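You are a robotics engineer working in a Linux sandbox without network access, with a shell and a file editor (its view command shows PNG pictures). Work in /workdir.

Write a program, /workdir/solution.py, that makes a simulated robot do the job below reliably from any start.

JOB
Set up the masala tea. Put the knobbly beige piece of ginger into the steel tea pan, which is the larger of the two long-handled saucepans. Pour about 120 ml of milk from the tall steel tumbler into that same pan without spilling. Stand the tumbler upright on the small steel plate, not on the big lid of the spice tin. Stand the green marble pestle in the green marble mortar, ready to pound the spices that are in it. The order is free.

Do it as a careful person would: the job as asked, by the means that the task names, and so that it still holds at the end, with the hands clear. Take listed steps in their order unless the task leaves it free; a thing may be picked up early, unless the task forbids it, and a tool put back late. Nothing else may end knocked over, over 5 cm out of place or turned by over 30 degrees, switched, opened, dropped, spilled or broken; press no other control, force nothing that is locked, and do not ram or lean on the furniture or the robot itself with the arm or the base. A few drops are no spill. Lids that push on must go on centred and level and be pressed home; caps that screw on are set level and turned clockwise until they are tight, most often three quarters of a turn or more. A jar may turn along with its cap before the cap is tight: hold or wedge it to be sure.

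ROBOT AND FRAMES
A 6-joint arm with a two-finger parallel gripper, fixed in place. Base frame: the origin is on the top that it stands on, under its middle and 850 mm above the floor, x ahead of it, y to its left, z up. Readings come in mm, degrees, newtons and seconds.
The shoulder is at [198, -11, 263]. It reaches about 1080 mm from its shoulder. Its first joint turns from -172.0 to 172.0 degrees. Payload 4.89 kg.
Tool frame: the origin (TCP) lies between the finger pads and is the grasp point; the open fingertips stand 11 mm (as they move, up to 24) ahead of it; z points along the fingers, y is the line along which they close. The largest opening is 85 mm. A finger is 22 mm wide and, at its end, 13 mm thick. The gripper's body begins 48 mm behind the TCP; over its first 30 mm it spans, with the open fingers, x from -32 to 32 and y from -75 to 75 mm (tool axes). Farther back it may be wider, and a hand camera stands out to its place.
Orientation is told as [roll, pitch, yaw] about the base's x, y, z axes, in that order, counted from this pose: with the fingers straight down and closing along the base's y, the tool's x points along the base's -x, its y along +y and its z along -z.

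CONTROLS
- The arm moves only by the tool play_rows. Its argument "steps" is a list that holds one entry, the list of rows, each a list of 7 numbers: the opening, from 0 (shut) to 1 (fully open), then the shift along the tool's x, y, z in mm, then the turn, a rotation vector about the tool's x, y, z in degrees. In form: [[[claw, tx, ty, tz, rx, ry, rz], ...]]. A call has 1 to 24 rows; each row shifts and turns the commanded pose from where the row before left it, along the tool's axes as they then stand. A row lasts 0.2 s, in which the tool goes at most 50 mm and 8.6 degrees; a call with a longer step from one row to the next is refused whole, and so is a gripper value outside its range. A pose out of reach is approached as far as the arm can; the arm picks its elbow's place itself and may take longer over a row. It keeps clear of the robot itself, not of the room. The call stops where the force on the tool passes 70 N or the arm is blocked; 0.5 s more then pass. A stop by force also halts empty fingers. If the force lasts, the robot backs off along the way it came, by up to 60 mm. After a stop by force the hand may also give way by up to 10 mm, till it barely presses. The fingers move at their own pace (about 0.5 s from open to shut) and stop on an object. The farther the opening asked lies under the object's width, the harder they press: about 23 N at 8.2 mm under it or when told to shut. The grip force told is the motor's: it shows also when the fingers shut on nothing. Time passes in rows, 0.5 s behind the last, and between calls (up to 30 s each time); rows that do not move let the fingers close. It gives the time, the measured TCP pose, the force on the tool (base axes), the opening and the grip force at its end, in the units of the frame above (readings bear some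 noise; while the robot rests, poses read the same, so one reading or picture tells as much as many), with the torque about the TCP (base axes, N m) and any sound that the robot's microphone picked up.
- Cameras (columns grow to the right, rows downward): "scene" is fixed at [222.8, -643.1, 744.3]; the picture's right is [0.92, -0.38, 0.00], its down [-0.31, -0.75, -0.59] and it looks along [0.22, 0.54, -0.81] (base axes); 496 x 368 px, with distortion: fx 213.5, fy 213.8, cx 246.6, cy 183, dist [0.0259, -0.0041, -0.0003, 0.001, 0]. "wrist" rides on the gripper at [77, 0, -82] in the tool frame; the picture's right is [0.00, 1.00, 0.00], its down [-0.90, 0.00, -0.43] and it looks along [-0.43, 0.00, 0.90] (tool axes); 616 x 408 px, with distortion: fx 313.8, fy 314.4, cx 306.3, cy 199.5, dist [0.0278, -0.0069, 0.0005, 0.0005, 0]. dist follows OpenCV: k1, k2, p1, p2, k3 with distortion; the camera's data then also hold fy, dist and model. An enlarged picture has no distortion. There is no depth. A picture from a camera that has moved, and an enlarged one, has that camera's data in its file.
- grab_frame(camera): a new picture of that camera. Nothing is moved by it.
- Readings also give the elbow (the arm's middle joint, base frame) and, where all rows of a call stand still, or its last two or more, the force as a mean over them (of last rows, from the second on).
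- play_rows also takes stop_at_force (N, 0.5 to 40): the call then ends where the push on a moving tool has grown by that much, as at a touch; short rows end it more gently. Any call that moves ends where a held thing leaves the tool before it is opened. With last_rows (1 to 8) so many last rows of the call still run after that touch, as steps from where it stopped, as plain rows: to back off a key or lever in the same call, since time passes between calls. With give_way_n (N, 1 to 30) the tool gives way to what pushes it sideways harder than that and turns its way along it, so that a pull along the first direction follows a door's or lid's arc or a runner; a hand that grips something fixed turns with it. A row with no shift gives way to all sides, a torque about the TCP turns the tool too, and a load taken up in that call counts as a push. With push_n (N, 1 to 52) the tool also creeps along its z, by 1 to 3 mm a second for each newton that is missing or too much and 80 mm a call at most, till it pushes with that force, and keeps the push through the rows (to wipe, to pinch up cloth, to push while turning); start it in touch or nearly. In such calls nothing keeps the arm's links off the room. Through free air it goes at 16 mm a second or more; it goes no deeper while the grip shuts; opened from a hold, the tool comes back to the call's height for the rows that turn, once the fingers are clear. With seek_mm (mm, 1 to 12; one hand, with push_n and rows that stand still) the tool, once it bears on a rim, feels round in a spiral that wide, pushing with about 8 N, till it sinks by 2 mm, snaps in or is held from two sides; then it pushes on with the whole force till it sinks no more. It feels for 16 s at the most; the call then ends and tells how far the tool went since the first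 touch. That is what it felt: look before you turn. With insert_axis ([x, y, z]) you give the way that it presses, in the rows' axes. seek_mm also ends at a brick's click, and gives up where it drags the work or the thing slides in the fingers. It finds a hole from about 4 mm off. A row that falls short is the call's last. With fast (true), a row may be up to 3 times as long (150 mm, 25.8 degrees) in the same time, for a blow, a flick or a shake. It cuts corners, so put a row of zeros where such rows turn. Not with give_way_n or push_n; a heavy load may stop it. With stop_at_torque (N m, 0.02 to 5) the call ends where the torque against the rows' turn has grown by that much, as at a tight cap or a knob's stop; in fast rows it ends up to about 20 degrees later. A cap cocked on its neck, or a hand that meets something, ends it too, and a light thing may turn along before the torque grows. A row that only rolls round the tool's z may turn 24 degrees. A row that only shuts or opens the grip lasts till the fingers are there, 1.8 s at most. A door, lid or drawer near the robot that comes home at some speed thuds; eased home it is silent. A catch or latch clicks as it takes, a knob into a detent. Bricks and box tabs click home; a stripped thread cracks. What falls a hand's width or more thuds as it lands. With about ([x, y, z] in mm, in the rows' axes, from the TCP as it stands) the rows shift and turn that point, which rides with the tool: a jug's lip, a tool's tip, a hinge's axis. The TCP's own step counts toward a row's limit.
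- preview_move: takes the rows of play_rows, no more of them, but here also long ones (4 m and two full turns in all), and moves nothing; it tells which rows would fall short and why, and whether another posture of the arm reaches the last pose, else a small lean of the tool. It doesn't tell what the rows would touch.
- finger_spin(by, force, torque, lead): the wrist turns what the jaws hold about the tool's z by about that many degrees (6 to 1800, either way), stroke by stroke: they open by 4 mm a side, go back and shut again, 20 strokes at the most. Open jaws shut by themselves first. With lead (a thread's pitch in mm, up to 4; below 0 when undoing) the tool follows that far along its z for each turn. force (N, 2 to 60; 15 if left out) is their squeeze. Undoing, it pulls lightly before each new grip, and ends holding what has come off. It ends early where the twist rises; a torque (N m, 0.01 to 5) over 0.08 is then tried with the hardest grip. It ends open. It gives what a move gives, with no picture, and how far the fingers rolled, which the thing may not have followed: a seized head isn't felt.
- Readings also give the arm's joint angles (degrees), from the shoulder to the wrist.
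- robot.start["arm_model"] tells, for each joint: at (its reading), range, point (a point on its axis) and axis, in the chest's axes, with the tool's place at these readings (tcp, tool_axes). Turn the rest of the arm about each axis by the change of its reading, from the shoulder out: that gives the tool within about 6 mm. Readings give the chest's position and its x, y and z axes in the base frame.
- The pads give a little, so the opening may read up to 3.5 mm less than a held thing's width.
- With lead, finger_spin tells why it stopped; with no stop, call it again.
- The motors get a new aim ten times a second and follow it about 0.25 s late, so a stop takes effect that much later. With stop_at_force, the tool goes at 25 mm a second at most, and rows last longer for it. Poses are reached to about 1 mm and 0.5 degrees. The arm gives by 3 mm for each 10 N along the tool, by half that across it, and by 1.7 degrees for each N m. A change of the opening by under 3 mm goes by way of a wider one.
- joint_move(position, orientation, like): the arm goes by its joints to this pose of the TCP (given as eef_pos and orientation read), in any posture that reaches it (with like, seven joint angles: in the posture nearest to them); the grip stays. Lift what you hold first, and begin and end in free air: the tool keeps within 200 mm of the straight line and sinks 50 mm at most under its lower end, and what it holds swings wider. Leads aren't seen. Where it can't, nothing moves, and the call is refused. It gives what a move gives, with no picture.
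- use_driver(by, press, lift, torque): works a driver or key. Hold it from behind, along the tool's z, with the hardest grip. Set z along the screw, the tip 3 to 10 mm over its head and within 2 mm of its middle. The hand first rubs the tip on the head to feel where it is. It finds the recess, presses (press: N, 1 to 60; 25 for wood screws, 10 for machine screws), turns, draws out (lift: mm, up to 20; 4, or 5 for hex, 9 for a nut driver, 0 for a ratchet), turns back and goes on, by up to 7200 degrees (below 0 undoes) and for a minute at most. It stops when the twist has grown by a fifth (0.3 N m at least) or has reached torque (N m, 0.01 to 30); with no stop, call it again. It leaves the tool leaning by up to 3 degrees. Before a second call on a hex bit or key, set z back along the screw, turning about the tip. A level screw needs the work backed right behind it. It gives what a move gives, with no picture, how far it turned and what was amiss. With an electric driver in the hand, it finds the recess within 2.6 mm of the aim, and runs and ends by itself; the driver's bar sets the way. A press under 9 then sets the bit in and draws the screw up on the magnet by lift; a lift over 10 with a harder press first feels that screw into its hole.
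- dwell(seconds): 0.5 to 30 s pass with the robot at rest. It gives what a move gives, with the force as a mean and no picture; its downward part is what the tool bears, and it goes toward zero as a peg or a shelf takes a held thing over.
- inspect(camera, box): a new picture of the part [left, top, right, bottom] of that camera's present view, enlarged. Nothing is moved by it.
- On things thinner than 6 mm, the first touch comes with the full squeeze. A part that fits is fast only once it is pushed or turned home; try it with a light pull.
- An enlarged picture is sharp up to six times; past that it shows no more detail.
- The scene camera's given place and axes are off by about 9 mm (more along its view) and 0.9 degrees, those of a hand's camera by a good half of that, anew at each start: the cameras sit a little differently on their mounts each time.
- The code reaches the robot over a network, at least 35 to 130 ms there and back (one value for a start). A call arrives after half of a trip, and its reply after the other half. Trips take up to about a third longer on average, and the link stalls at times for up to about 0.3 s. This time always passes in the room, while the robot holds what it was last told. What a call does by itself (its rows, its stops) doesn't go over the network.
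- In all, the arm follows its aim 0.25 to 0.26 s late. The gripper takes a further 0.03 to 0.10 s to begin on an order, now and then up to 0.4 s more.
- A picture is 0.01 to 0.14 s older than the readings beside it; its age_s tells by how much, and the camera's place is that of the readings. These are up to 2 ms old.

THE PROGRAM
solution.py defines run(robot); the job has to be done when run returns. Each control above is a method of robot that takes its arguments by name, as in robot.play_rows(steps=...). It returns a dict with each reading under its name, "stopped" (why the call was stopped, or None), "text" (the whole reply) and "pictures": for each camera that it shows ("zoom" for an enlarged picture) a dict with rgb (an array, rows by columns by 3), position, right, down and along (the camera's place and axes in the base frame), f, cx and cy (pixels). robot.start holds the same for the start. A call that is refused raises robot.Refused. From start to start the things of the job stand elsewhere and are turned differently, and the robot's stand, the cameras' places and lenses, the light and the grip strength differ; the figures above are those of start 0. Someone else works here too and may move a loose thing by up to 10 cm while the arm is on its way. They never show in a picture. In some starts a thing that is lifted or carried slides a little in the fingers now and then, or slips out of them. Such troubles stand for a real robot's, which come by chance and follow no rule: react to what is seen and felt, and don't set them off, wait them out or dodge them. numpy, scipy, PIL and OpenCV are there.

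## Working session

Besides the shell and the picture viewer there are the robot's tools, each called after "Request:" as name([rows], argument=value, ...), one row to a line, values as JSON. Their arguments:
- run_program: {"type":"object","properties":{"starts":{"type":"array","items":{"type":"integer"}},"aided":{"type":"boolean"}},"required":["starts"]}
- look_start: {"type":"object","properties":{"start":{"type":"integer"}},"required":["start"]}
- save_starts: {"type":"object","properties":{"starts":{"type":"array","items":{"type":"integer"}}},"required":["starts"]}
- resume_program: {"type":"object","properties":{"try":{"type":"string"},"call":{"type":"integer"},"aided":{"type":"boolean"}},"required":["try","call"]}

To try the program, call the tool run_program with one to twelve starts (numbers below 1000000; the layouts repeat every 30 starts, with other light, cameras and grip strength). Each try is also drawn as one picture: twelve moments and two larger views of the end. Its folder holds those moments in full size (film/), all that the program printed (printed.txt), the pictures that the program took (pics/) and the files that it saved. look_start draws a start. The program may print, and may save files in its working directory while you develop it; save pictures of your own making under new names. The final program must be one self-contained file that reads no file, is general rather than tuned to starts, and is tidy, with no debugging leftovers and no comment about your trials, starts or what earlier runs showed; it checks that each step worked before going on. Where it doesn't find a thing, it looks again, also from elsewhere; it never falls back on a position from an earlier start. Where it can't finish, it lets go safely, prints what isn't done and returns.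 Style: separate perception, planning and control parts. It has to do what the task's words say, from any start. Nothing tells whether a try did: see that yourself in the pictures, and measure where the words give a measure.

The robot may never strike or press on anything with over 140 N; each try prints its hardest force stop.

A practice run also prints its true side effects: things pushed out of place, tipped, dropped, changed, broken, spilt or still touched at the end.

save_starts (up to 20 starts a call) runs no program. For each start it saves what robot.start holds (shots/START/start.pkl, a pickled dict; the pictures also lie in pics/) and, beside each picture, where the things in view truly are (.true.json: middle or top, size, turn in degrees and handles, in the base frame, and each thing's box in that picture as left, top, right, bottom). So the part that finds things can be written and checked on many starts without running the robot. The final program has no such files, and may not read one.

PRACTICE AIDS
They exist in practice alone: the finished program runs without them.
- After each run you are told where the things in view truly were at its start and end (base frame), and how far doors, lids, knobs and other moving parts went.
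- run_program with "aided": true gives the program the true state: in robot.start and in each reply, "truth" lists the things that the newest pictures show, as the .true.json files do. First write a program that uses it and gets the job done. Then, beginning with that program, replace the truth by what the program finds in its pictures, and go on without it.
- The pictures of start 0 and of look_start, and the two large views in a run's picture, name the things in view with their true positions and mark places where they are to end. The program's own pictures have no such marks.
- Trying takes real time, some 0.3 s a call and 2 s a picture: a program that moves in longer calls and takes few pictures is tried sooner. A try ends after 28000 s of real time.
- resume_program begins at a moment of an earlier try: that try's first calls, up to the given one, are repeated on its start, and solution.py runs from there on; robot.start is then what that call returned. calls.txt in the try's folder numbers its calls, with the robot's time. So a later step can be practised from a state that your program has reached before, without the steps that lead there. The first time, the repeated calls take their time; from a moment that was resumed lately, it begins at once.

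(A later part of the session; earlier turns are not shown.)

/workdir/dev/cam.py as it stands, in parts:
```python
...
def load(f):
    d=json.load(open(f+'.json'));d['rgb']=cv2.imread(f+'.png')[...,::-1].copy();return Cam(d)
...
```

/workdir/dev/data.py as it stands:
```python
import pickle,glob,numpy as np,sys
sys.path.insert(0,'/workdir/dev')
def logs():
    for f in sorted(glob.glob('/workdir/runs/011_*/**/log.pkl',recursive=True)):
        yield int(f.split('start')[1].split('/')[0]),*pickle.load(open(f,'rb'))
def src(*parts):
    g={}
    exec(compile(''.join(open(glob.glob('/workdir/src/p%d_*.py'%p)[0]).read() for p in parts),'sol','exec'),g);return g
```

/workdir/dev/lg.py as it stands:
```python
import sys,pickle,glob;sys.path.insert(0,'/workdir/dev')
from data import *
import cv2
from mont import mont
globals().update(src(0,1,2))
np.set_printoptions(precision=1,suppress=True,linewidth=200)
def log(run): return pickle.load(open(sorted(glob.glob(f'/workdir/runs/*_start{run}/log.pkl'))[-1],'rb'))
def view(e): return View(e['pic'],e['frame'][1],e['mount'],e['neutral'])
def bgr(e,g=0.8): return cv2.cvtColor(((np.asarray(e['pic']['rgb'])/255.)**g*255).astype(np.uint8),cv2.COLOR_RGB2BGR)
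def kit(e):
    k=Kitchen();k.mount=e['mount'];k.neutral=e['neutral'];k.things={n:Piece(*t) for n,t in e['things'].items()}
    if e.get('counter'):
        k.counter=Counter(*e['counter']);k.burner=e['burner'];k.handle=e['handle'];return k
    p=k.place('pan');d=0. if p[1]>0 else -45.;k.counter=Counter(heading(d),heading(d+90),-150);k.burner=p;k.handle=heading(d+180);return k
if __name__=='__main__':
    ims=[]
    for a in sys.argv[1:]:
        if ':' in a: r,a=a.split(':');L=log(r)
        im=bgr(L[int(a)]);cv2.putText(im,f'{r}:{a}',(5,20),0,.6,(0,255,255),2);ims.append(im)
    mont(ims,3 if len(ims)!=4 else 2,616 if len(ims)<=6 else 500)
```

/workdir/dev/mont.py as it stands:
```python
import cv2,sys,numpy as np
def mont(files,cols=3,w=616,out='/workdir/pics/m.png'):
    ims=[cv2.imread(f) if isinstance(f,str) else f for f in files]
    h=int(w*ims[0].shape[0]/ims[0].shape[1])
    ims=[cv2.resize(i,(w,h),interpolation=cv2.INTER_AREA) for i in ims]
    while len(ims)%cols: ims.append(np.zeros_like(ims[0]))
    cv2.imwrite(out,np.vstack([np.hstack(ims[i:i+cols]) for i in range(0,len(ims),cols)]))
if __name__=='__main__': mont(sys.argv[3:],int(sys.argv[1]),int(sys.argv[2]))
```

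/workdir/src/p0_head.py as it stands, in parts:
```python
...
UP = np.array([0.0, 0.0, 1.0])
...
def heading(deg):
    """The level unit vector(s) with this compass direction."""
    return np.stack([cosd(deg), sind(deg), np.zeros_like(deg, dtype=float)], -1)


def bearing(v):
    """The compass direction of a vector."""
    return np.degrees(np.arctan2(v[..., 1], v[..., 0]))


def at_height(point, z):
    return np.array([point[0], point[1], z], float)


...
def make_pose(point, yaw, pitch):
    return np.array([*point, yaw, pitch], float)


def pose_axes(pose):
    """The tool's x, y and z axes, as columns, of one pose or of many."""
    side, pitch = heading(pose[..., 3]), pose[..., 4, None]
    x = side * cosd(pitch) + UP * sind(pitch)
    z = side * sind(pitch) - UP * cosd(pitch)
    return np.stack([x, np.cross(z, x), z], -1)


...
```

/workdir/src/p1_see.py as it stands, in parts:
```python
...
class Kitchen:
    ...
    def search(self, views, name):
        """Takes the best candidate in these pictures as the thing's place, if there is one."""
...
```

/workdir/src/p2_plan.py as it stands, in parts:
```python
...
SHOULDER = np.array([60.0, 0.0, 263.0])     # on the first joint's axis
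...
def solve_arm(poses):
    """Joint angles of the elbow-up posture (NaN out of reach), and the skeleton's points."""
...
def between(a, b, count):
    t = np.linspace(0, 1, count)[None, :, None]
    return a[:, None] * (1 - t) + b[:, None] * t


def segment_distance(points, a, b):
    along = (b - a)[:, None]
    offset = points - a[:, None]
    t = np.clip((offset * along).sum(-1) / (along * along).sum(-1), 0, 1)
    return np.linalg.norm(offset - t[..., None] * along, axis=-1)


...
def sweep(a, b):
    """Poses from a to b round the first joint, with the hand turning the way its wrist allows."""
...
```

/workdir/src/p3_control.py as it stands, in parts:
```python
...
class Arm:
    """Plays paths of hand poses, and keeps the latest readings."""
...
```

```bash
cd /workdir; for s in 62 65 69; do echo == $s; cut -c1-190 runs/013_start$s/dbg.txt | grep -v "confirm .* True\|miss \[[0-9]\.. 0\|touch_down\|^[a-z]\|held_tumb" | head -42; done
```

```text
== 62
[20] find_pestle_in_mortar [ 457.2 -339.8   70.2] az69 el70 5.21 pic5
[20] survey dir-44.7 -148 h135 mortar [ 439. -381.]; pan [ 827.9 -514.9]; tin [474.7 159.6]; tumbler [ 206.9 -288.7]; plate [ 442.9 -140.8]; cup [ 481.1 -275. ]; pestle [ 512.5 -455.9] -124;
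[36] take ginger [ 491.7 -608.4   25.6  119.5    0. ] w20.3 hold foot[ 0.2  0.3 18.9] up90.0
[53] ginger_in_pan True
[67] find_pestle_in_mortar [ 456.9 -338.7   70.2] az70 el70 5.05 pic15
[67] survey dir-44.7 -148 h136 mortar [ 439. -381.]; pan [ 827.9 -515.3]; tumbler [ 207.  -288.7]; plate [ 443.2 -141.5]; cup [ 481.2 -275.2]; pestle [ 512.6 -456.2] -124; ginger [533.2  30.
[69] miss [50.5  2.4] [ 201.2 -322.5  257.9   -2.7   27.1]
[69] TROUBLE in go the arm was stopped on its way [ 201.2 -322.5  257.9   -2.7   27.1] 84.7 None
[72] miss [69.4  0.1] [ 200.  -322.3  258.    -2.7   27.2]
[86] find_pestle_in_mortar [ 460.6 -344.4   70.1] az50 el68 2.99 pic19
[86] survey dir-44.7 -148 h135 mortar [ 438.8 -380.9]; pan [ 827.8 -515.3]; tin [481.4 161. ]; tumbler [ 206.9 -287.9]; plate [ 443.  -141.3]; cup [ 481.1 -275. ]; pestle [ 512.5 -455.8] -12
[88] miss [25.7  1.4] [ 189.6 -321.8  247.6   26.4   26.4]
[88] TROUBLE in go the arm was stopped on its way [ 189.6 -321.8  247.6   26.4   26.4] 84.7 None
[91] miss [70.   0.2] [ 189.5 -321.8  247.6   26.3   26.4]
[107] find_pestle_in_mortar [ 454.1 -337.4   70.1] az74 el68 8.06 pic23
[107] survey dir-44.7 -148 h135 mortar [ 438.8 -380.8]; pan [ 827.5 -515.2]; tumbler [ 206.7 -288.3]; plate [ 442.8 -141. ]; cup [ 481.1 -274.8]; pestle [ 512.3 -455.9] -124
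[113] miss [76.2 62.6] [ 176.3 -288.3  230.    -7.7   28.3]
[113] TROUBLE in go the arm was stopped on its way [ 176.3 -288.3  230.    -7.7   28.3] 84.7 None
[117] miss [198.7 101.4] [ 179.3 -289.9  301.6   -8.1   27.8]
[117] TROUBLE in go the arm was stopped on its way [ 179.3 -289.9  301.6   -8.1   27.8] 84.7 None
[121] miss [161.   69.1] [ 186.1 -290.6  372.3   -5.5   26.8]
[121] TROUBLE in go the arm was stopped on its way [ 186.1 -290.6  372.3   -5.5   26.8] 84.7 None
[130] miss [3.4 1. ] [ 371.7 -491.9  454.    75.9   25.6]
[139] find_pestle_in_mortar [ 462.3 -343.2   70.2] az53 el69 3.70 pic28
[139] survey dir-44.7 -148 h135 mortar [ 439.  -380.9]; pan [ 827.8 -515.3]; tin [482.1 160.9]; tumbler [ 206.9 -288. ]; plate [ 443.2 -141.4]; cup [ 481.2 -274.9]; pestle [ 512.4 -455.7] -1
[141] miss [26.8  1.3] [ 190.5 -323.   247.2   26.4   26.4]
[141] TROUBLE in go the arm was stopped on its way [ 190.5 -323.   247.2   26.4   26.4] 84.7 None
[144] miss [69.1  0.1] [ 190.5 -323.7  248.    26.4   26.4]
[150] miss [2.7 1. ] [ 304.5 -424.7  451.4   15.9   26.2]
[160] find_pestle_in_mortar [ 455.3 -337.2   70.1] az75 el69 9.09 pic32
[160] survey dir-44.7 -148 h135 mortar [ 438.9 -380.9]; pan [ 827.4 -515.2]; tumbler [ 206.8 -288.4]; plate [ 442.7 -141. ]; cup [ 481.2 -274.9]; pestle [ 512.5 -455.5] -125
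[164] tumbler_on_plate False
[166] miss [107.2   0.9] [ 339.8 -207.7  177.2  -13.3   26.2]
[166] TROUBLE in go the arm was stopped on its way [ 339.8 -207.7  177.2  -13.3   26.2] 84.7 None
[184] find_pestle_in_mortar [ 453.8 -364.8   70.2] az-97 el70 0.42 pic37
[184] survey dir-44.7 -148 h135 mortar [ 439.  -380.9]; pan [ 828.  -515.6]; tumbler [ 206.8 -287.8]; plate [ 443.2 -141.1]; cup [ 481.  -274.9]; pestle [ 512.7 -455.8] -125; ginger [518.1  
[186] miss [51.3  3. ] [ 198.9 -339.3  252.3   18.    27.6]
[186] TROUBLE in go the arm was stopped on its way [ 198.9 -339.3  252.3   18.    27.6] 84.7 None
[189] miss [70.   0.1] [ 198.9 -339.3  252.3   18.    27.6]
[205] find_pestle_in_mortar [ 454.8 -338.3   70.2] az70 el70 5.14 pic41
[205] survey dir-44.7 -148 h136 mortar [ 438.8 -380.8]; pan [ 827.7 -515.4]; tumbler [ 206.6 -288.4]; plate [ 443.  -140.6]; cup [ 481.1 -275. ]; pestle [ 512.7 -455.6] -124
[219] take pestle [ 498.5 -477.    27.2   55.2   42. ] w29.6 hold foot[47.8  0.2 60.3] up-47.5
== 65
[20] find_pestle_in_mortar [ 527.7 -464.7   70.4] az-165 el76 0.66 pic5
[20] find_pestle_in_mortar [ 529.5 -462.6   70.4] az165 el72 0.37 pic5
[20] survey dir-44.9 -147 h135 mortar [ 516.7 -457.8]; pan [ 827.3 -516.1]; tin [587.7 -20.6]; tumbler [ 179.7 -289.6]; plate [ 409.4 -185.3]; cup [ 481.3 -275.7]; pestle [ 438.9 -574.6] 153
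[37] STOP t: 80.2
[38] TROUBLE in move the hand was stopped [ 670.6 -761.5   42.9  141.9  -24.7] 0.2 stopped in row 4: the held thing left the tool; the commanded pose is now the measured one
[39] TROUBLE in check_grip the ginger is not in the hand [ 670.6 -761.5   42.9  141.9  -24.7] 0.2 stopped in row 4: the held thing left the tool; the commanded pose is now the measured one
[54] survey dir-44.9 -147 h135 mortar [ 516.6 -457.9]; pan [ 827.6 -516. ]; tumbler [ 179.6 -289.2]; plate [ 409.3 -186. ]; cup [ 481.4 -275.7]; pestle [ 439.3 -574.8] 153; ginger [ 689.2 -7
[70] TROUBLE in check_grip the ginger is not in the hand [ 681.5 -765.3   32.4  145.1  -24.4] 0.0 stopped in row 4: the held thing left the tool; the commanded pose is now the measured one
[87] survey dir-44.9 -147 h135 mortar [ 516.3 -457.8]; pan [ 827.3 -515.7]; tumbler [ 179.  -289.7]; plate [ 408.9 -185.5]; cup [ 480.9 -275.4]; pestle [ 440.1 -573.9] 156; ginger [ 692.7 -7
[107] TROUBLE in check_grip the ginger is not in the hand [ 687.2 -765.6   27.6  135.3  -36. ] 0.0 stopped in row 2: the held thing left the tool; the commanded pose is now the measured one
[125] find_pestle_in_mortar [ 551.6 -480.1   68.1] az-23 el57 0.55 pic26
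[125] survey dir-44.9 -147 h136 mortar [ 516.7 -458. ]; pan [ 827.9 -516. ]; tin [484.1 158.7]; tumbler [ 179.4 -289.1]; plate [ 409.5 -185.4]; cup [ 481.4 -275.4]; pestle [ 439.9 -574.3] 15
[141] TROUBLE in check_grip the ginger is not in the hand [ 699.5 -775.1   27.7  153.   -36.3] 0.3 stopped in row 2: the held thing left the tool; the commanded pose is now the measured one
[159] find_pestle_in_mortar [ 528.7 -463.4   70.4] az167 el72 0.39 pic33
[159] survey dir-44.9 -147 h136 mortar [ 516.4 -457.8]; pan [ 827.7 -516. ]; tumbler [ 179.  -289.6]; plate [ 409.  -185.4]; cup [ 481.1 -275.5]; pestle [ 439.2 -574.7] 153; ginger [529.2  3
[161] miss [117.5   5. ] [ 211.6 -372.3  282.7   -1.1   29.3]
[161] TROUBLE in go the arm was stopped on its way [ 211.6 -372.3  282.7   -1.1   29.3] 85.3 stopped in row 2: the held thing left the tool; the commanded pose is now the measured one
[164] miss [66.8  0.1] [ 209.8 -371.6  285.4   -1.1   29.3]
[178] survey dir-44.9 -147 h135 mortar [ 516.6 -458. ]; pan [ 827.8 -516.1]; tin [482.4 159.5]; tumbler [ 179.6 -289.6]; plate [ 409.3 -186.2]; cup [ 481.  -275.8]; pestle [ 439.2 -574.9] 15
[180] miss [58.4  2.6] [ 178.6 -350.3  256.5   27.1   27.1]
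[180] TROUBLE in go the arm was stopped on its way [ 178.6 -350.3  256.5   27.1   27.1] 85.3 stopped in row 2: the held thing left the tool; the commanded pose is now the measured one
[183] miss [69.2  0. ] [ 178.5 -350.3  257.3   27.1   27.1]
[197] survey dir-44.9 -147 h135 mortar [ 516.5 -457.6]; pan [ 827.6 -515.6]; tumbler [ 179.  -289.5]; plate [ 408.9 -185.1]; cup [ 481.  -275.3]; pestle [ 440.7 -573.1] 157; ginger [ 737.7 -
[199] miss [83.8  3.3] [ 198.7 -333.6  275.4  -16.2   28.5]
[199] TROUBLE in go the arm was stopped on its way [ 198.7 -333.6  275.4  -16.2   28.5] 85.3 stopped in row 2: the held thing left the tool; the commanded pose is now the measured one
[202] miss [70.   0.1] [ 198.7 -333.6  275.4  -16.2   28.5]
[218] find_pestle_in_mortar [ 550.2 -480.8   68.5] az-25 el59 0.56 pic45
[218] survey dir-44.9 -147 h135 mortar [ 516.6 -458.1]; pan [ 828.1 -516.1]; tin [484.3 158.7]; tumbler [ 179.4 -289.3]; plate [ 409.4 -185.7]; cup [ 481.3 -275.7]; pestle [ 439.3 -574.9] 15
[220] miss [83.5  3.5] [ 186.9 -364.9  267.9   18.6   27.3]
[220] TROUBLE in go the arm was stopped on its way [ 186.9 -364.9  267.9   18.6   27.3] 85.3 stopped in row 2: the held thing left the tool; the commanded pose is now the measured one
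[223] miss [60.8  0.4] [ 182.4 -366.7  275.8   18.7   26.9]
[240] find_pestle_in_mortar [ 528.8 -462.4   70.4] az168 el73 0.40 pic49
[240] survey dir-44.9 -147 h136 mortar [ 516.4 -457.9]; pan [ 827.8 -515.9]; tumbler [ 179.1 -289.6]; plate [ 409.1 -185.4]; cup [ 481.2 -275.7]; pestle [ 438.7 -574.5] 153; ginger [ 738.3 -
[242] miss [106.8   4.3] [ 205.7 -362.3  282.4   -1.3   28.2]
[242] TROUBLE in go the arm was stopped on its way [ 205.7 -362.3  282.4   -1.3   28.2] 85.3 stopped in row 2: the held thing left the tool; the commanded pose is now the measured one
[245] miss [68.8  0.1] [ 205.  -363.   283.4   -1.3   28.2]
[262] survey dir-44.9 -147 h135 mortar [ 516.5 -458. ]; pan [ 827.8 -516. ]; tin [482.1 159.6]; tumbler [ 179.3 -289.4]; plate [ 409.1 -185.9]; cup [ 481.1 -275.8]; pestle [ 439.4 -575. ] 15
[264] miss [58.2  2.7] [ 174.9 -351.4  258.4   27.8   26.8]
[264] TROUBLE in go the arm was stopped on its way [ 174.9 -351.4  258.4   27.8   26.8] 85.3 stopped in row 2: the held thing left the tool; the commanded pose is now the measured one
[267] miss [62.5  0.5] [ 172.2 -352.7  265.3   28.3   26.8]
[283] survey dir-44.9 -147 h135 mortar [ 516.6 -457.9]; pan [ 827.8 -515.7]; tumbler [ 179.2 -290. ]; plate [ 409.2 -185.4]; cup [ 481.  -275.7]; pestle [ 440.4 -573.1] 158; ginger [ 738.  -
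[285] miss [89.7  3.1] [ 201.  -339.8  277.8  -15.3   28.4]
== 69
[21] find_pestle_in_mortar [ 364.1 -459.4   69.9] az-44 el82 0.61 pic5
[21] find_pestle_in_mortar [ 365.  -458.9   70.1] az-33 el81 0.60 pic5
[21] find_pestle_in_mortar [ 376.7 -454.3   70.4] az81 el76 0.76 pic5
[21] find_pestle_in_mortar [ 365.9 -460.4   70.3] az-31 el78 0.58 pic5
[21] survey dir-44.9 -146 h135 mortar [ 380.6 -447.6]; pan [ 792.5 -480.7]; tumbler [ 262.3 -318.3]; plate [ 344.1 -105. ]; cup [ 446.3 -240.3]; pestle [ 464.9 -575.3] -69; ginger [ 468.9 -3
[42] take ginger [ 471.4 -398.5   27.4  172.1   12. ] w14.4 hold foot[-0.3 -1.  20.7] up102.0
[60] ginger_in_pan True
[75] find_pestle_in_mortar [ 378.1 -452.2   70.4] az77 el75 0.74 pic15
[75] find_pestle_in_mortar [ 366.1 -461.1   70.3] az-32 el78 0.54 pic15
[75] survey dir-44.9 -146 h135 mortar [ 380.6 -447.5]; pan [ 792.5 -480.6]; tumbler [ 262.1 -318.3]; plate [ 344.3 -105. ]; cup [ 446.3 -240.8]; pestle [ 465.  -575.1] -69; ginger [491.9  67
[80] miss [149.4  61.7] [ 220.9 -324.3  218.     1.4   32.4]
[80] TROUBLE in go the arm was stopped on its way [ 220.9 -324.3  218.     1.4   32.4] 85.2 None
[83] miss [69.3  0.2] [ 220.8 -324.2  218.8    1.5   32.4]
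[99] find_pestle_in_mortar [ 376.4 -456.1   70.4] az96 el73 0.70 pic20
[99] survey dir-44.9 -146 h135 mortar [ 380.6 -447.5]; pan [ 793.  -480.8]; tumbler [ 262.  -318.4]; plate [ 344.  -104.9]; cup [ 446.1 -240.7]; pestle [ 465.2 -573.6] 107; ginger [498.3  65
[104] miss [69.9 23.3] [ 206.1 -367.   150.7   35.1   57.7]
[104] TROUBLE in go the arm was stopped on its way [ 206.1 -367.   150.7   35.1   57.7] 85.2 None
[107] miss [69.4  0.2] [ 205.3 -367.2  150.7   35.1   57.7]
[121] find_pestle_in_mortar [ 380.4 -451.8   70.4] az57 el76 0.56 pic25
[121] find_pestle_in_mortar [ 365.2 -459.1   70.2] az-38 el80 0.59 pic25
[121] find_pestle_in_mortar [ 378.1 -456.4   69. ] az91 el61 0.49 pic25
[121] survey dir-44.9 -146 h135 mortar [ 380.7 -447.4]; pan [ 792.6 -480.7]; tumbler [ 262.1 -318.4]; plate [ 343.9 -104.8]; cup [ 446.1 -240.7]; pestle [ 465.8 -575.6] -69; ginger [497.   6
[127] miss [143.9  69. ] [ 224.  -321.6  209.2  -15.    39.3]
[127] TROUBLE in go the arm was stopped on its way [ 224.  -321.6  209.2  -15.    39.3] 85.2 None
[130] miss [55.6  0.7] [ 215.3 -318.9  220.3  -15.4   38.8]
[132] miss [208.4 105.4] [ 215.3 -318.9  220.3  -15.4   38.8]
[132] TROUBLE in go the arm was stopped on its way [ 215.3 -318.9  220.3  -15.4   38.8] 85.2 None
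[135] miss [62.8  0.7] [ 210.9 -318.2  226.   -15.9   38.3]
[137] miss [190.4  75.7] [ 210.9 -318.2  226.   -15.9   38.3]
[137] TROUBLE in go the arm was stopped on its way [ 210.9 -318.2  226.   -15.9   38.3] 85.2 None
[140] miss [59.9  0.9] [ 204.6 -316.2  233.7  -16.5   37.7]
[142] miss [200.6  91. ] [ 204.6 -316.2  233.7  -16.5   37.7]
[142] TROUBLE in go the arm was stopped on its way [ 204.6 -316.2  233.7  -16.5   37.7] 85.2 None
[147] miss [327.9 120.1] [ 213.8 -317.   306.5  -14.7   36.4]
[147] TROUBLE in go the arm was stopped on its way [ 213.8 -317.   306.5  -14.7   36.4] 85.2 None
[152] miss [176.6 104.2] [ 215.2 -316.4  375.   -13.9   35.6]
[152] TROUBLE in go the arm was stopped on its way [ 215.2 -316.4  375.   -13.9   35.6] 85.2 None
[156] miss [149.7  73.7] [ 217.6 -317.4  444.6  -12.9   35.6]
[156] TROUBLE in go the arm was stopped on its way [ 217.6 -317.4  444.6  -12.9   35.6] 85.2 None
[159] miss [70.   0.1] [ 217.6 -317.4  444.6  -12.9   35.6]
[161] miss [163.5  89.2] [ 217.6 -317.4  444.6  -12.9   35.6]
[161] TROUBLE in go the arm was stopped on its way [ 217.6 -317.4  444.6  -12.9   35.6] 85.2 None
```

```bash
cd /workdir; cat > /tmp/t6.py <<'E'
import sys,re;sys.path.insert(0,'/workdir/dev')
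from lg import *
P=[]
for f in glob.glob('runs/013*/dbg.txt'):
    for l in open(f):
        m=re.search(r'miss \[\s*([\d.]+)\s+([\d.]+)\s*\] \[(.*)\]',l)
        if m and float(m[1])>15: P.append((f[14:16],float(m[1]),[float(x) for x in m[3].split()]))
def feats(p):
    J,a=solve_arm(p[None]);side=a['side']
    ua=(SHOULDER+138*side,a['elbow']+138*side);base=np.broadcast_to(SHOULDER,side.shape)
    pts=np.stack([a['wrist'],a['knuckle'],a['knuckle']-127*side],1)
    return J[0],np.hypot(*(a['wrist'][0]-SHOULDER)[:2]),a['wrist'][0],a['knuckle'][0],segment_distance(pts,*ua)[0],segment_distance(pts,base-200*UP,base)[0],segment_distance(pts,base,ua[0])[0]
last=None
for s,m,p in P:
    p=np.array(p)
    if last is not None and np.abs(p-last).max()<12: continue
    last=p;print(s,p,*[np.round(x) for x in feats(p)])
print('ok poses with the most bend')
Q=[]
for f in glob.glob('runs/01[23]*/log.pkl'):
    for e in pickle.load(open(f,'rb')):
        pl,ax=e['frame'];yaw=bearing(ax[:,1])+90;p=make_pose(pl,yaw,np.degrees(np.arctan2(ax[:,2]@heading(yaw),-ax[2,2])));Q.append(p)
Q=np.array(Q);J=solve_arm(Q)[0]
for i in np.argsort(-J[:,2])[:10]: print(Q[i],*[np.round(x) for x in feats(Q[i])])
s=pickle.load(open('shots/0/start.pkl','rb'));print(s['arm_model'])
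E
python3 /tmp/t6.py
```

```text
62 [ 201.2 -322.5  257.9   -2.7   27.1] [-109.  -23.  138.  107.   64.   72.] 319.0 [  91. -317.  473.] [ 124. -224.  488.] [348. 263. 294.] [382. 323. 295.] [358. 295. 295.]
62 [ 189.6 -321.8  247.6   26.4   26.4] [-106.  -13.  131.   99.   71.   45.] 371.0 [  93. -370.  464.] [ 119. -278.  496.] [383. 298. 326.] [422. 368. 343.] [401. 343. 343.]
62 [ 176.3 -288.3  230.    -7.7   28.3] [-119.  -30.  146.  104.   64.   66.] 273.0 [  63. -273.  443.] [ 110. -187.  462.] [296. 221. 257.] [327. 278. 243.] [298. 243. 243.]
62 [ 179.3 -289.9  301.6   -8.1   27.8] [-118.  -35.  136.   92.   64.   68.] 274.0 [  68. -274.  516.] [ 113. -187.  533.] [341. 270. 300.] [373. 333. 305.] [348. 305. 305.]
62 [ 186.1 -290.6  372.3   -5.5   26.8] [-115.  -35.  126.   81.   65.   69.] 281.0 [  77. -280.  588.] [ 119. -191.  605.] [389. 318. 344.] [430. 396. 373.] [408. 373. 373.]
62 [ 190.5 -323.   247.2   26.4   26.4] [-106.  -13.  130.   99.   71.   45.] 372.0 [  94. -371.  464.] [ 120. -280.  496.] [384. 298. 326.] [423. 369. 344.] [402. 343. 343.]
62 [ 339.8 -207.7  177.2  -13.3   26.2] [-78. -20. 158. 149.  66. 118.] 254.0 [ 236. -183.  394.] [215. -87. 374.] [248. 149. 199.] [286. 210. 162.] [253. 162. 162.]
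62 [ 198.9 -339.3  252.3   18.    27.6] [-106.  -13.  130.  102.   67.   53.] 375.0 [  92. -374.  467.] [ 119. -282.  495.] [387. 299. 327.] [427. 369. 344.] [406. 344. 344.]
71 [ 224.8 -385.3  203.2    5.2   37.6] [-107.   -1.  134.  116.   56.   63.] 399.0 [  78. -399.  395.] [ 106. -307.  423.] [379. 283. 312.] [420. 349. 323.] [399. 322. 322.]
69 [ 220.9 -324.3  218.     1.4   32.4] [-108.  -16.  141.  113.   60.   67.] 329.0 [  91. -327.  422.] [ 122. -235.  443.] [333. 244. 278.] [366. 303. 272.] [340. 272. 272.]
69 [ 206.1 -367.   150.7   35.1   57.7] [-108.   21.  119.   88.   60.   22.] 485.0 [  39. -485.  280.] [  58. -426.  359.] [429. 343. 367.] [485. 437. 416.] [467. 416. 416.]
69 [ 224.  -321.6  209.2  -15.    39.3] [-115.  -21.  151.  121.   51.   77.] 282.0 [  76. -282.  396.] [ 118. -192.  411.] [280. 193. 233.] [312. 249. 210.] [282. 210. 210.]
69 [ 210.9 -318.2  226.   -15.9   38.3] [-117.  -26.  149.  114.   53.   75.] 277.0 [  67. -277.  416.] [ 112. -189.  431.] [285. 203. 242.] [317. 259. 222.] [287. 222. 222.]
69 [ 213.8 -317.   306.5  -14.7   36.4] [-115.  -33.  138.   98.   54.   77.] 281.0 [  75. -281.  501.] [ 117. -191.  515.] [337. 261. 292.] [368. 321. 292.] [343. 292. 292.]
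69 [ 215.2 -316.4  375.   -13.9   35.6] [-114.  -34.  129.   87.   55.   77.] 283.0 [  78. -283.  572.] [ 119. -192.  585.] [381. 306. 333.] [419. 379. 355.] [397. 355. 355.]
69 [ 217.6 -317.4  444.6  -12.9   35.6] [-114.  -34.  118.   77.   55.   77.] 287.0 [  80. -286.  641.] [ 120. -195.  655.] [421. 346. 370.] [475. 442. 421.] [456. 421. 421.]
65 [ 211.6 -372.3  282.7   -1.1   29.3] [-106.  -15.  130.  107.   62.   73.] 372.0 [  93. -370.  494.] [ 120. -275.  508.] [394. 302. 329.] [437. 373. 348.] [416. 348. 348.]
65 [ 178.6 -350.3  256.5   27.1   27.1] [-107.   -9.  126.   97.   71.   43.] 401.0 [  80. -401.  472.] [ 107. -310.  505.] [406. 318. 344.] [452. 396. 373.] [432. 373. 373.]
65 [ 198.7 -333.6  275.4  -16.2   28.5] [-111.  -27.  139.  110.   62.   85.] 303.0 [  88. -301.  488.] [ 123. -208.  493.] [344. 256. 288.] [377. 316. 287.] [353. 287. 287.]
65 [ 186.9 -364.9  267.9   18.6   27.3] [-106.  -10.  125.   99.   68.   52.] 401.0 [  82. -400.  483.] [ 109. -308.  511.] [409. 320. 346.] [457. 399. 376.] [437. 376. 376.]
65 [ 205.7 -362.3  282.4   -1.3   28.2] [-107.  -17.  131.  106.   63.   73.] 361.0 [  91. -360.  496.] [ 120. -265.  510.] [388. 297. 325.] [430. 367. 342.] [408. 342. 342.]
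65 [ 174.9 -351.4  258.4   27.8   26.8] [-107.   -9.  125.   97.   71.   42.] 403.0 [  78. -402.  474.] [ 106. -312.  508.] [408. 320. 346.] [455. 399. 376.] [435. 376. 376.]
65 [ 201.  -339.8  277.8  -15.3   28.4] [-110.  -25.  138.  110.   62.   85.] 311.0 [  90. -309.  491.] [ 124. -215.  495.] [351. 262. 293.] [385. 323. 294.] [361. 294. 294.]
65 [ 189.1 -365.2  264.2   18.7   28.1] [-106.   -9.  126.  100.   67.   51.] 402.0 [  81. -402.  478.] [ 108. -310.  507.] [409. 319. 345.] [456. 397. 374.] [436. 374. 374.]
ok poses with the most bend
[ 378.  -341.   193.2  -33.2   40.8] [-79.   6. 151. 188.  62. 142.] 315.0 [ 246. -254.  376.] [ 229. -170.  325.] [271. 192. 233.] [335. 248. 209.] [307. 209. 209.]
[ 231.6 -298.   237.5  -34.5   25.4] [-102.  -33.  150.  128.   67.  115.] 254.0 [ 146. -239.  456.] [ 166. -143.  438.] [286. 194. 234.] [319. 250. 211.] [290. 211. 211.]
[ 174.9 -281.9  233.3  -13.9   26. ] [-119.  -35.  147.  105.   65.   74.] 257.0 [  72. -256.  451.] [ 120. -169.  463.] [287. 213. 250.] [318. 269. 234.] [289. 233. 233.]
[ 289.3 -253.2  236.1   -4.6   25.7] [-92. -29. 147. 119.  64.  93.] 275.0 [ 185. -245.  454.] [ 188. -145.  452.] [303. 215. 252.] [335. 271. 235.] [307. 235. 235.]
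[ 174.3 -282.9  235.3  -14.    25.7] [-118.  -35.  147.  105.   65.   74.] 258.0 [  72. -258.  453.] [ 120. -170.  465.] [290. 215. 252.] [320. 271. 236.] [291. 236. 236.]
[ 408.6 -332.6  178.6  -68.6   40.7] [ -55.   16.  146.  202.   99. -170.] 345.0 [ 351. -186.  362.] [ 307. -123.  298.] [277. 222. 258.] [359. 278. 244.] [333. 244. 244.]
[349.6 -17.2 236.6  60.   25.5] [-55. -35. 145.  99.  67.  62.] 261.0 [ 298. -107.  455.] [242. -27. 475.] [293. 224. 260.] [324. 280. 247.] [295. 247. 247.]
[360.  114.4 117.9  89.9  74.5] [-46.  22. 144.  97.  48.  14.] 322.0 [ 359. -119.  183.] [335. -93. 276.] [302. 233. 268.] [322. 290. 258.] [304. 258. 258.]
[338.7 -59.5 116.1  83.5  46.3] [-65.   6. 143. 107.  68.  23.] 349.0 [ 319. -233.  283.] [ 287. -166.  350.] [318. 237. 271.] [349. 294. 262.] [323. 262. 262.]
[ 331.4 -331.6  235.7  -30.2   25.6] [-81. -12. 143. 147.  71. 132.] 333.0 [ 241. -279.  454.] [ 226. -185.  425.] [338. 239. 272.] [384. 296. 264.] [360. 264. 264.]
{'at': [-94.68, -12.67, 0.0, 102.26, 89.59, 90.0, -94.68], 'range': [[-170.0, 170.0], [-95.0, 112.0], [0.0, 0.0], [2.0, 164.0], [-66.0, 273.0], [-170.0, 170.0], [-175.0, 175.0]], 'point': [[60.0, 0.0, 0.0], [197.5, -11.3, 0.0], [197.5, -11.3, 0.0], [74.6, 92.3, 414.7], [42.6, -298.3, 417.5], [169.2, -308.7, 417.5], [161.0, -408.4, 317.5]], 'axis': [[0.0, 0.0, 1.0], [0.9967, -0.0816, 0.0], [0.0, 0.0, 0.0], [0.9967, -0.0816, 0.0], [-0.9967, 0.0816, 0.0], [0.0816, 0.9967, 0.0001], [0.0, 0.0001, -1.0]], 'slides': [False, False, False, False, False, False, False], 'tcp': [161.0, -408.4, 175.4], 'tool_axes': [[-1.0, 0.0, 0.0], [0.0, 1.0, 0.0001], [0.0, 0.0001, -1.0]]}
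```

View /workdir/runs/013_start69/film.png

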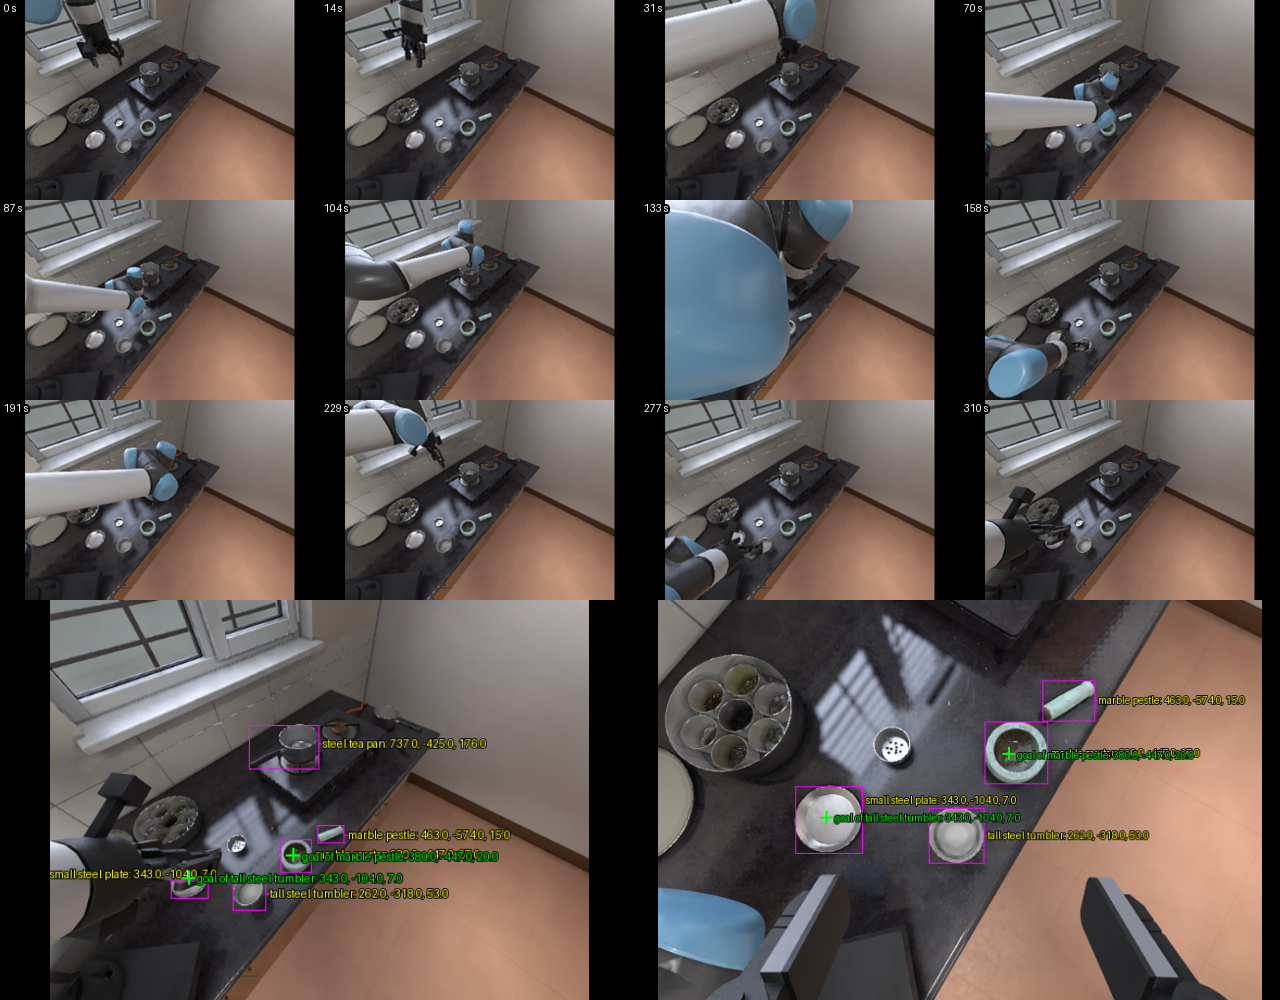

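```bash
cd /workdir; python3 - <<'E'
import pickle,numpy as np
np.set_printoptions(precision=0,suppress=True)
for i in range(30):
    s=pickle.load(open(f'shots/{i}/start.pkl','rb'));print(i,np.array(s['pictures']['scene']['position']),np.array(s['eef_pos']),end=' | ')
print(s['text'])
E
cat dev/e7.py | head -30
```

```text
0 [ 223. -643.  744.] [ 161. -408.  439.] | 1 [ 228. -497.  745.] [560. -31. 496.] | 2 [ 227. -643.  586.] [560.  32. 442.] | 3 [  59. -642.  590.] [ 191. -482.  503.] | 4 [ 228. -644.  747.] [ 582. -188.  441.] | 5 [ 227. -644.  746.] [519. -72. 517.] | 6 [ 407. -491.  589.] [403. 352. 507.] | 7 [ 228. -495.  746.] [558. -56. 514.] | 8 [ 227. -644.  746.] [559.  49. 517.] | 9 [ 226. -644.  745.] [479. -24. 470.] | 10 [ 229. -642.  590.] [512. 136. 450.] | 11 [  57. -644.  745.] [ 395. -268.  450.] | 12 [ 228. -641.  590.] [496. 129. 443.] | 13 [ 227. -494.  745.] [ 499. -131.  542.] | 14 [  58. -497.  745.] [ 330. -378.  545.] | 15 [ 227. -645.  745.] [ 431. -223.  449.] | 16 [  59. -643.  589.] [ 148. -461.  512.] | 17 [ 225. -496.  743.] [ 364. -242.  510.] | 18 [ 225. -641.  587.] [560.  -1. 502.] | 19 [ 406. -643.  586.] [ 424. -147.  507.] | 20 [  59. -648.  746.] [ 270. -434.  536.] | 21 [  56. -641.  588.] [ 525. -193.  470.] | 22 [  57. -643.  746.] [445.  29. 462.] | 23 [  56. -498.  744.] [ 370. -420.  481.] | 24 [  57. -648.  744.] [ 220. -473.  498.] | 25 [  56. -643.  746.] [492.  12. 457.] | 26 [ 404. -491.  747.] [346. 300. 497.] | 27 [ 396. -646.  743.] [ 135. -544.  458.] | 28 [  59. -648.  746.] [ 175. -435.  541.] | 29 [ 399. -645.  743.] [ 163. -414.  447.] | t: 0.0
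eef_pos: [162.8, -414.4, 446.9]
orientation: [0.0, 0.0, 0.0]
wrist_force: [-0.2, -0.6, 0.0]
ft_torque: [0.02, -0.03, -0.02]
width: 85.0
gripper_force: 0.1
joint angles: [-94.4, -11.7, 0.0, 100.3, 88.6, 90.0, -94.4]
elbow: [71.5, 87.9, 677.6]
chest position: [0.1, 0.0, 263.0]
chest axes: [[1.0, 0.0, 0.0], [0.0, 1.0, 0.0], [0.0, 0.0, 1.0]]
def run(robot):
    arm=Arm(robot);room=Room();T={x['name']:x for x in robot.start['truth']}
    m=(np.array(T['marble mortar']['centre'])*2+T['marble pestle']['centre'])/3
    az=bearing(m-SHOULDER);log=[]
    def go(p,box=None,tag='survey'):
        r=plan_route(room,arm.pose,p,85)
        if r is None: return False
        ok=arm.follow(r);arm.rest();d=arm.picture(box=box)
        tr=robot.grab_frame(camera='scene')['truth'] if tag=='ginger piece' else arm.reading.get('truth')
        log.append((tag,d,tr));return True
    S=at_height(SHOULDER,0)
    go(view_pose(S+450*heading(az+30),520,az+30+180,0))
    go(view_pose(S+520*heading(az+12),470,az+12-90,0))
    go(view_pose(S+860*heading(az+14),540,az+14+180,-18))
    go(view_pose(S+600*heading(az+3),520,az+3+90,0))
    for n,z,w in (('tall steel tumbler',105,80),('small steel plate',13,110),('marble mortar',54,100),('marble pestle',15,100),('steel tea pan',229,140),('ginger piece',7,70)):
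        c=at_height(T[n]['centre'],z)
        if 'pan' in n: c-=78*heading(T[n]['yaw'])
        a=bearing(c-SHOULDER)
        for sl,dy in ((0,180),(-15,180),(0,90),(-30,180),(-45,180),(-55,180)):
            if go(view_pose(c,250,a+dy,sl),[306-w*1.5,200-w,306+w*1.5,200+w],n): break
    import pickle;pickle.dump((robot.start,log),open('log.pkl','wb'))
```

```bash
cd /workdir; cat src/p0_head.py src/p1_see.py src/p2_plan.py src/p3_control.py > solution.py; cat >> solution.py <<'E'
def rows_of(arm,poses):
    aims=[arm.aim]+[(p[:3],pose_axes(p)) for p in poses]
    return [[1.0,*map(float,axes.T@(q-place)),*map(float,Rotation.from_matrix(axes.T@B).as_rotvec(degrees=True))] for (place,axes),(q,B) in zip(aims,aims[1:])]
def run(robot):
    arm=Arm(robot)
    for tgt in ([150,-330,218,1.4,32.4],[150,-400,150,35,58],[400,-300,300,0,25],[260,-207,177,-13,26]):
        r=sweep(arm.pose,np.array(tgt,float));r=r[np.linspace(0,len(r)-1,13).astype(int)[1:]]
        o=robot.preview_move(steps=[rows_of(arm,r)])
        print({k:v for k,v in o.items() if k not in('pictures',)});print(np.round(r[-4:]),np.round(solve_arm(r[-4:])[0]))
E
```

```text
(no output)
```

Request:
run_program(starts=[69])

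```text
start 69: the program ran to its end; ended at 0 s after 4 calls; force stops 0; side effects: none; picture: runs/014_start69/film.png
truly, at the start (base frame, mm): ginger piece middle [469.0, -398.0, 7.0], turned 176.0 degrees; steel tea pan middle [737.0, -425.0, 176.0], turned 135.0 degrees; tall steel tumbler middle [262.0, -318.0, 53.0], turned -160.0 degrees; small steel plate middle [343.0, -104.0, 7.0], turned 62.0 degrees; marble pestle middle [463.0, -574.0, 15.0], turned -70.0 degrees; marble mortar middle [380.0, -447.0, 27.0], turned -45.0 degrees
truly, at the end (base frame, mm): ginger piece middle [469.0, -398.0, 7.0], turned 176.0 degrees; steel tea pan middle [737.0, -425.0, 176.0], turned 135.0 degrees; tall steel tumbler middle [262.0, -318.0, 53.0], turned -160.0 degrees; small steel plate middle [343.0, -104.0, 7.0], turned 62.0 degrees; marble pestle middle [463.0, -574.0, 15.0], turned -70.0 degrees; marble mortar middle [380.0, -447.0, 27.0], turned -45.0 degrees
rm would meet the robot's body; short by 19.0 mm and 9.0 degrees; no clear posture reaches the last pose from here; it does with the tool turned by [25.0, 1.0, 16.0] degrees about the base axes)", 'would fall short': "row 11, 12 (row 11: the arm would meet the robot's body; short by 19.0 mm and 9.0 degrees; no clear posture reaches the last pose from here; it does with the tool turned by [25.0, 1.0, 16.0] degrees about the base axes)"}
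[[ 225. -354.  286.   50.   24.]
 [ 199. -348.  264.   34.   27.]
 [ 174. -340.  241.   18.   30.]
 [ 150. -330.  218.    1.   32.]] [[ -94.   -5.  117.   92.   76.   34.]
 [-102.   -8.  124.   96.   72.   41.]
 [-111.  -11.  131.  100.   67.   48.]
 [-120.  -15.  139.  106.   63.   54.]]
{'stopped': None, 'text': "would fall short: row 12 (row 12: the arm would meet the robot's body; short by 24.0 mm and 8.0 degrees; another posture of the arm reaches the last pose)", 'would fall short': "row 12 (row 12: the arm would meet the robot's body; short by 24.0 mm and 8.0 degrees; another posture of the arm reaches the last pose)"}
[[ 229. -405.  233.   72.   43.]
 [ 205. -405.  208.   61.   48.]
 [ 181. -404.  183.   50.   52.]
 [ 150. -400.  150.   35.   58.]] [[ -91.   19.   99.   77.   79.   12.]
 [ -98.   21.  103.   78.   75.   15.]
 [-104.   23.  106.   80.   70.   17.]
 [-113.   25.  112.   84.   64.   18.]]
{'stopped': None, 'text': 'every row is in reach', 'every row is in reach': ''}
[[ 418. -307.  344.   46.   19.]
 [ 412. -305.  329.   31.   21.]
 [ 406. -302.  315.   15.   23.]
 [ 400. -300.  300.    0.   25.]] [[-66.  -3. 108.  98.  73.  67.]
 [-69.  -6. 115. 105.  70.  80.]
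 [-71. -10. 122. 114.  67.  94.]
 [-72. -13. 129. 124.  66. 110.]]
{'stopped': None, 'text': "would fall short: row 12 (row 12: the arm would meet the robot's body; short by 8.0 mm and 4.0 degrees; no clear posture reaches the last pose from here; it does with the tool turned by [13.0, -3.0, 7.0] degrees about the base axes)", 'would fall short': "row 12 (row 12: the arm would meet the robot's body; short by 8.0 mm and 4.0 degrees; no clear posture reaches the last pose from here; it does with the tool turned by [13.0, -3.0, 7.0] degrees about the base axes)"}
[[ 311. -242.  254.   39.   19.]
 [ 294. -231.  228.   22.   22.]
 [ 277. -219.  203.    4.   24.]
 [ 260. -207.  177.  -13.   26.]] [[ -80.  -18.  133.  106.   73.   60.]
 [ -86.  -24.  142.  112.   70.   71.]
 [ -94.  -31.  151.  116.   66.   81.]
 [-102.  -43.  160.  118.   64.   91.]]
```

```bash
cd /workdir; cat src/p0_head.py src/p1_see.py src/p2_plan.py src/p3_control.py > solution.py; cat >> solution.py <<'E'
import re,pickle
def rows_of(arm,poses):
    aims=[arm.aim]+[(p[:3],pose_axes(p)) for p in poses]
    return [[1.0,*map(float,axes.T@(q-place)),*map(float,Rotation.from_matrix(axes.T@B).as_rotvec(degrees=True))] for (place,axes),(q,B) in zip(aims,aims[1:])]
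def run(robot):
    arm=Arm(robot);out=[]
    def pol(r,az,z,dy=180,p=0): return make_pose(at_height(SHOULDER+r*heading(float(az)),z),az+dy,p)
    cam=np.array(robot.start['pictures']['scene']['position'])
    for r in (330,420,520,620,720):
        for z in (120,250,380,480,560):
            a=pol(r,-50,z)
            if np.isnan(solve_arm(a[None])[0]).any(): continue
            s=sweep(arm.pose,a);s=s[np.linspace(0,len(s)-1,5).astype(int)[1:]]
            P=np.vstack([s,[pol(r,az,z) for az in np.linspace(-53,-110,20)]])
            t=robot.preview_move(steps=[rows_of(arm,P)])['text']
            m=re.search(r'\(row (\d+): ([^;]*); short by ([\d.]+)',t)
            out.append((P,t))
            if m:
                i=int(m[1])-1;print(r,z,'row',i,np.round(P[i,:3]),m[2][-12:],m[3],np.round(solve_arm(P[i][None])[0][0,:3]))
            else: print(r,z,t[:60])
    print(cam);pickle.dump((cam,out),open('probe.pkl','wb'))
E
```

```text
(no output)
```

Request:
run_program(starts=[19])

```text
start 19: the program ran to its end; ended at 2 s after 25 calls; force stops 0; side effects: none; picture: runs/015_start19/film.png
truly, at the start (base frame, mm): ginger piece middle [538.0, -662.0, 7.0], turned -129.0 degrees; steel tea pan middle [772.0, -461.0, 176.0], turned 135.0 degrees; tall steel tumbler middle [244.0, -313.0, 53.0], turned 120.0 degrees; small steel plate middle [370.0, -183.0, 7.0], turned -1.0 degrees; marble pestle middle [562.0, -513.0, 15.0], turned -89.0 degrees; marble mortar middle [456.0, -420.0, 27.0], turned 85.0 degrees
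truly, at the end (base frame, mm): ginger piece middle [538.0, -662.0, 7.0], turned -129.0 degrees; steel tea pan middle [772.0, -461.0, 176.0], turned 135.0 degrees; tall steel tumbler middle [244.0, -313.0, 53.0], turned 120.0 degrees; small steel plate middle [370.0, -183.0, 7.0], turned -1.0 degrees; marble pestle middle [562.0, -513.0, 15.0], turned -89.0 degrees; marble mortar middle [456.0, -420.0, 27.0], turned 85.0 degrees
330 120 row 15 [  83. -329.  120.] robot's body 10.0 [-110.   -2.  148.]
330 250 row 15 [  83. -329.  250.] robot's body 8.0 [-110.  -21.  136.]
330 380 row 15 [  83. -329.  380.] robot's body 8.0 [-110.  -27.  120.]
330 480 row 15 [  83. -329.  480.] robot's body 8.0 [-110.  -26.  104.]
330 560 row 13 [ 117. -325.  560.] robot's body 3.0 [-104.  -22.   91.]
420 120 row 17 [  45. -420.  120.] robot's body 6.0 [-111.   10.  135.]
420 250 row 17 [  45. -420.  250.] robot's body 22.0 [-111.   -6.  125.]
420 380 row 16 [  67. -420.  380.] robot's body 4.0 [-108.  -12.  110.]
420 480 row 16 [  67. -420.  480.] robot's body 6.0 [-108.  -12.   96.]
420 560 row 16 [  67. -420.  560.] robot's body 6.0 [-108.  -10.   82.]
520 120 row 18 [  15. -518.  120.] robot's body 10.0 [-110.   21.  119.]
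520 250 row 20 [ -39. -510.  250.] robot's body 13.0 [-116.    8.  111.]
520 380 row 20 [ -39. -510.  380.] robot's body 13.0 [-116.    2.   97.]
520 480 row 20 [ -39. -510.  480.] robot's body 13.0 [-116.    2.   83.]
520 560 row 20 [ -39. -510.  560.] robot's body 13.0 [-116.    4.   69.]
620 120 row 20 [ -58. -609.  120.] robot's body 22.0 [-113.   31.  102.]
620 250 row 19 [ -26. -614.  250.] robot's body 22.0 [-110.   21.   95.]
620 380 row 19 [ -26. -614.  380.] robot's body 9.0 [-110.   16.   81.]
620 480 row 19 [ -26. -614.  480.] robot's body 9.0 [-110.   16.   67.]
620 560 row 19 [ -26. -614.  560.] robot's body 22.0 [-110.   19.   51.]
720 120 row 22 [-151. -689.  120.] robot's body 13.0 [-118.   42.   82.]
720 250 row 21 [-114. -699.  250.] robot's body 27.0 [-115.   34.   75.]
720 380 row 20 [ -77. -707.  380.] robot's body 4.0 [-112.   30.   61.]
720 480 row 21 [-114. -699.  480.] robot's body 34.0 [-115.   33.   43.]
720 560 row 23 [-186. -677.  560.] robot's body 33.0 [-121.   42.   13.]
[ 406.1 -643.1  585.8]
```

```bash
cd /workdir; cat >> /tmp/t6.py <<'E'
print('-----')
S=np.array([p for s,m,p in P if not (s=='62' and p[0]>300)]);S=S[solve_arm(S)[0][:,0]>-112]
cam,out=pickle.load(open('runs/015_start19/probe.pkl','rb'))
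S2=[]
for Pp,t in out:
    m=re.search(r'\(row (\d+): ([^;]*); short by ([\d.]+)',t);i=int(m[1])-1
    d=np.linalg.norm(Pp[i,:3]-Pp[i-1,:3]);S2.append(Pp[i]+(Pp[i-1]-Pp[i])*min(float(m[3])/d,1))
S=np.vstack([S,S2])
def links(S):
    J,a=solve_arm(S);side=a['side']
    return J,np.concatenate([between(a['knuckle'],a['knuckle']-145*side,6),between(a['elbow']+7*side,a['knuckle']-127*side,40)],1)
J,Lk=links(S)
def gap(q,Lk): return np.hypot(Lk[...,0]-q[0],Lk[...,1]-q[1]).min(1)-q[2]
for q0 in ([-100,-250,60],[-60,-400,60],[-150,-150,60]):
    f=optimize.least_squares(lambda q:gap(q,Lk),q0,loss='soft_l1',f_scale=5);print(f.x,f.fun)
print(np.sort(gap(f.x,links(Q)[1]))[:10])
E
python3 /tmp/t6.py | sed -n '/-----/,$p'
```

```text
-----
[ -61.3 -198.9   57. ] [ -4.1  -4.5   0.2  -0.1   1.6   2.1   2.    2.    7.5   7.5  -9.9 -10.    1.9   1.5  -1.4  -3.1   9.4   9.4   8.1   8.1  10.    8.6  -8.3  -8.4   8.5   7.5   1.8   2.2  10.    9.9  -8.2  -9.2  -9.2
  -9.2   6.7  -3.3   5.4   7.5   8.6   8.6   0.6 -21.9 -22.1 -22.2 -22.1  -9.6   2.3  -2.6  -2.6   2.3  -0.8 -13.9  -9.4 -12.   -0.1]
[  24.9 -335.3   80.7] [ 57.1  57.    0.8   1.   -0.4  -1.2  -2.5  -2.5 -28.6 -28.6  45.6  45.5 -14.3 -13.8   4.5   5.4 -31.1 -31.1  73.8  73.8 -29.1 -31.3  15.   14.1 -33.4 -36.2  65.9  66.4 -30.8 -31.1  47.4  46.9  46.9
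  46.9  52.  -50.9 -47.6 -46.  -45.2 -45.2 -12.6   1.9   1.9   1.9   1.9   2.3 -14.8  -7.9  -7.9 -14.8  31.4   8.6   2.    5.4  39.1]
[-741.2  241.4  843.4] [ -4.3  -5.4   0.1   0.1   0.1   0.1   0.1   0.1   0.3   0.3  -0.3  -0.3   9.6   9.4   0.1   0.2   0.2   0.2 -12.8 -12.8   0.2   0.2   0.2   0.2   0.2   0.2  -8.4  -9.    0.2   0.2   0.   -0.3  -0.3
  -0.3  -1.3  -0.3   0.2   0.2   0.2   0.2   8.2  -7.2  -7.3  -7.3  -7.3  10.8   9.5   2.6   2.6   7.6  -0.7   9.6  10.6  10.6  -6.9]
[-219.5 -185.3 -183.8 -173.2 -165.5 -165.  -147.4 -121.6 -115.6 -105.9]
```

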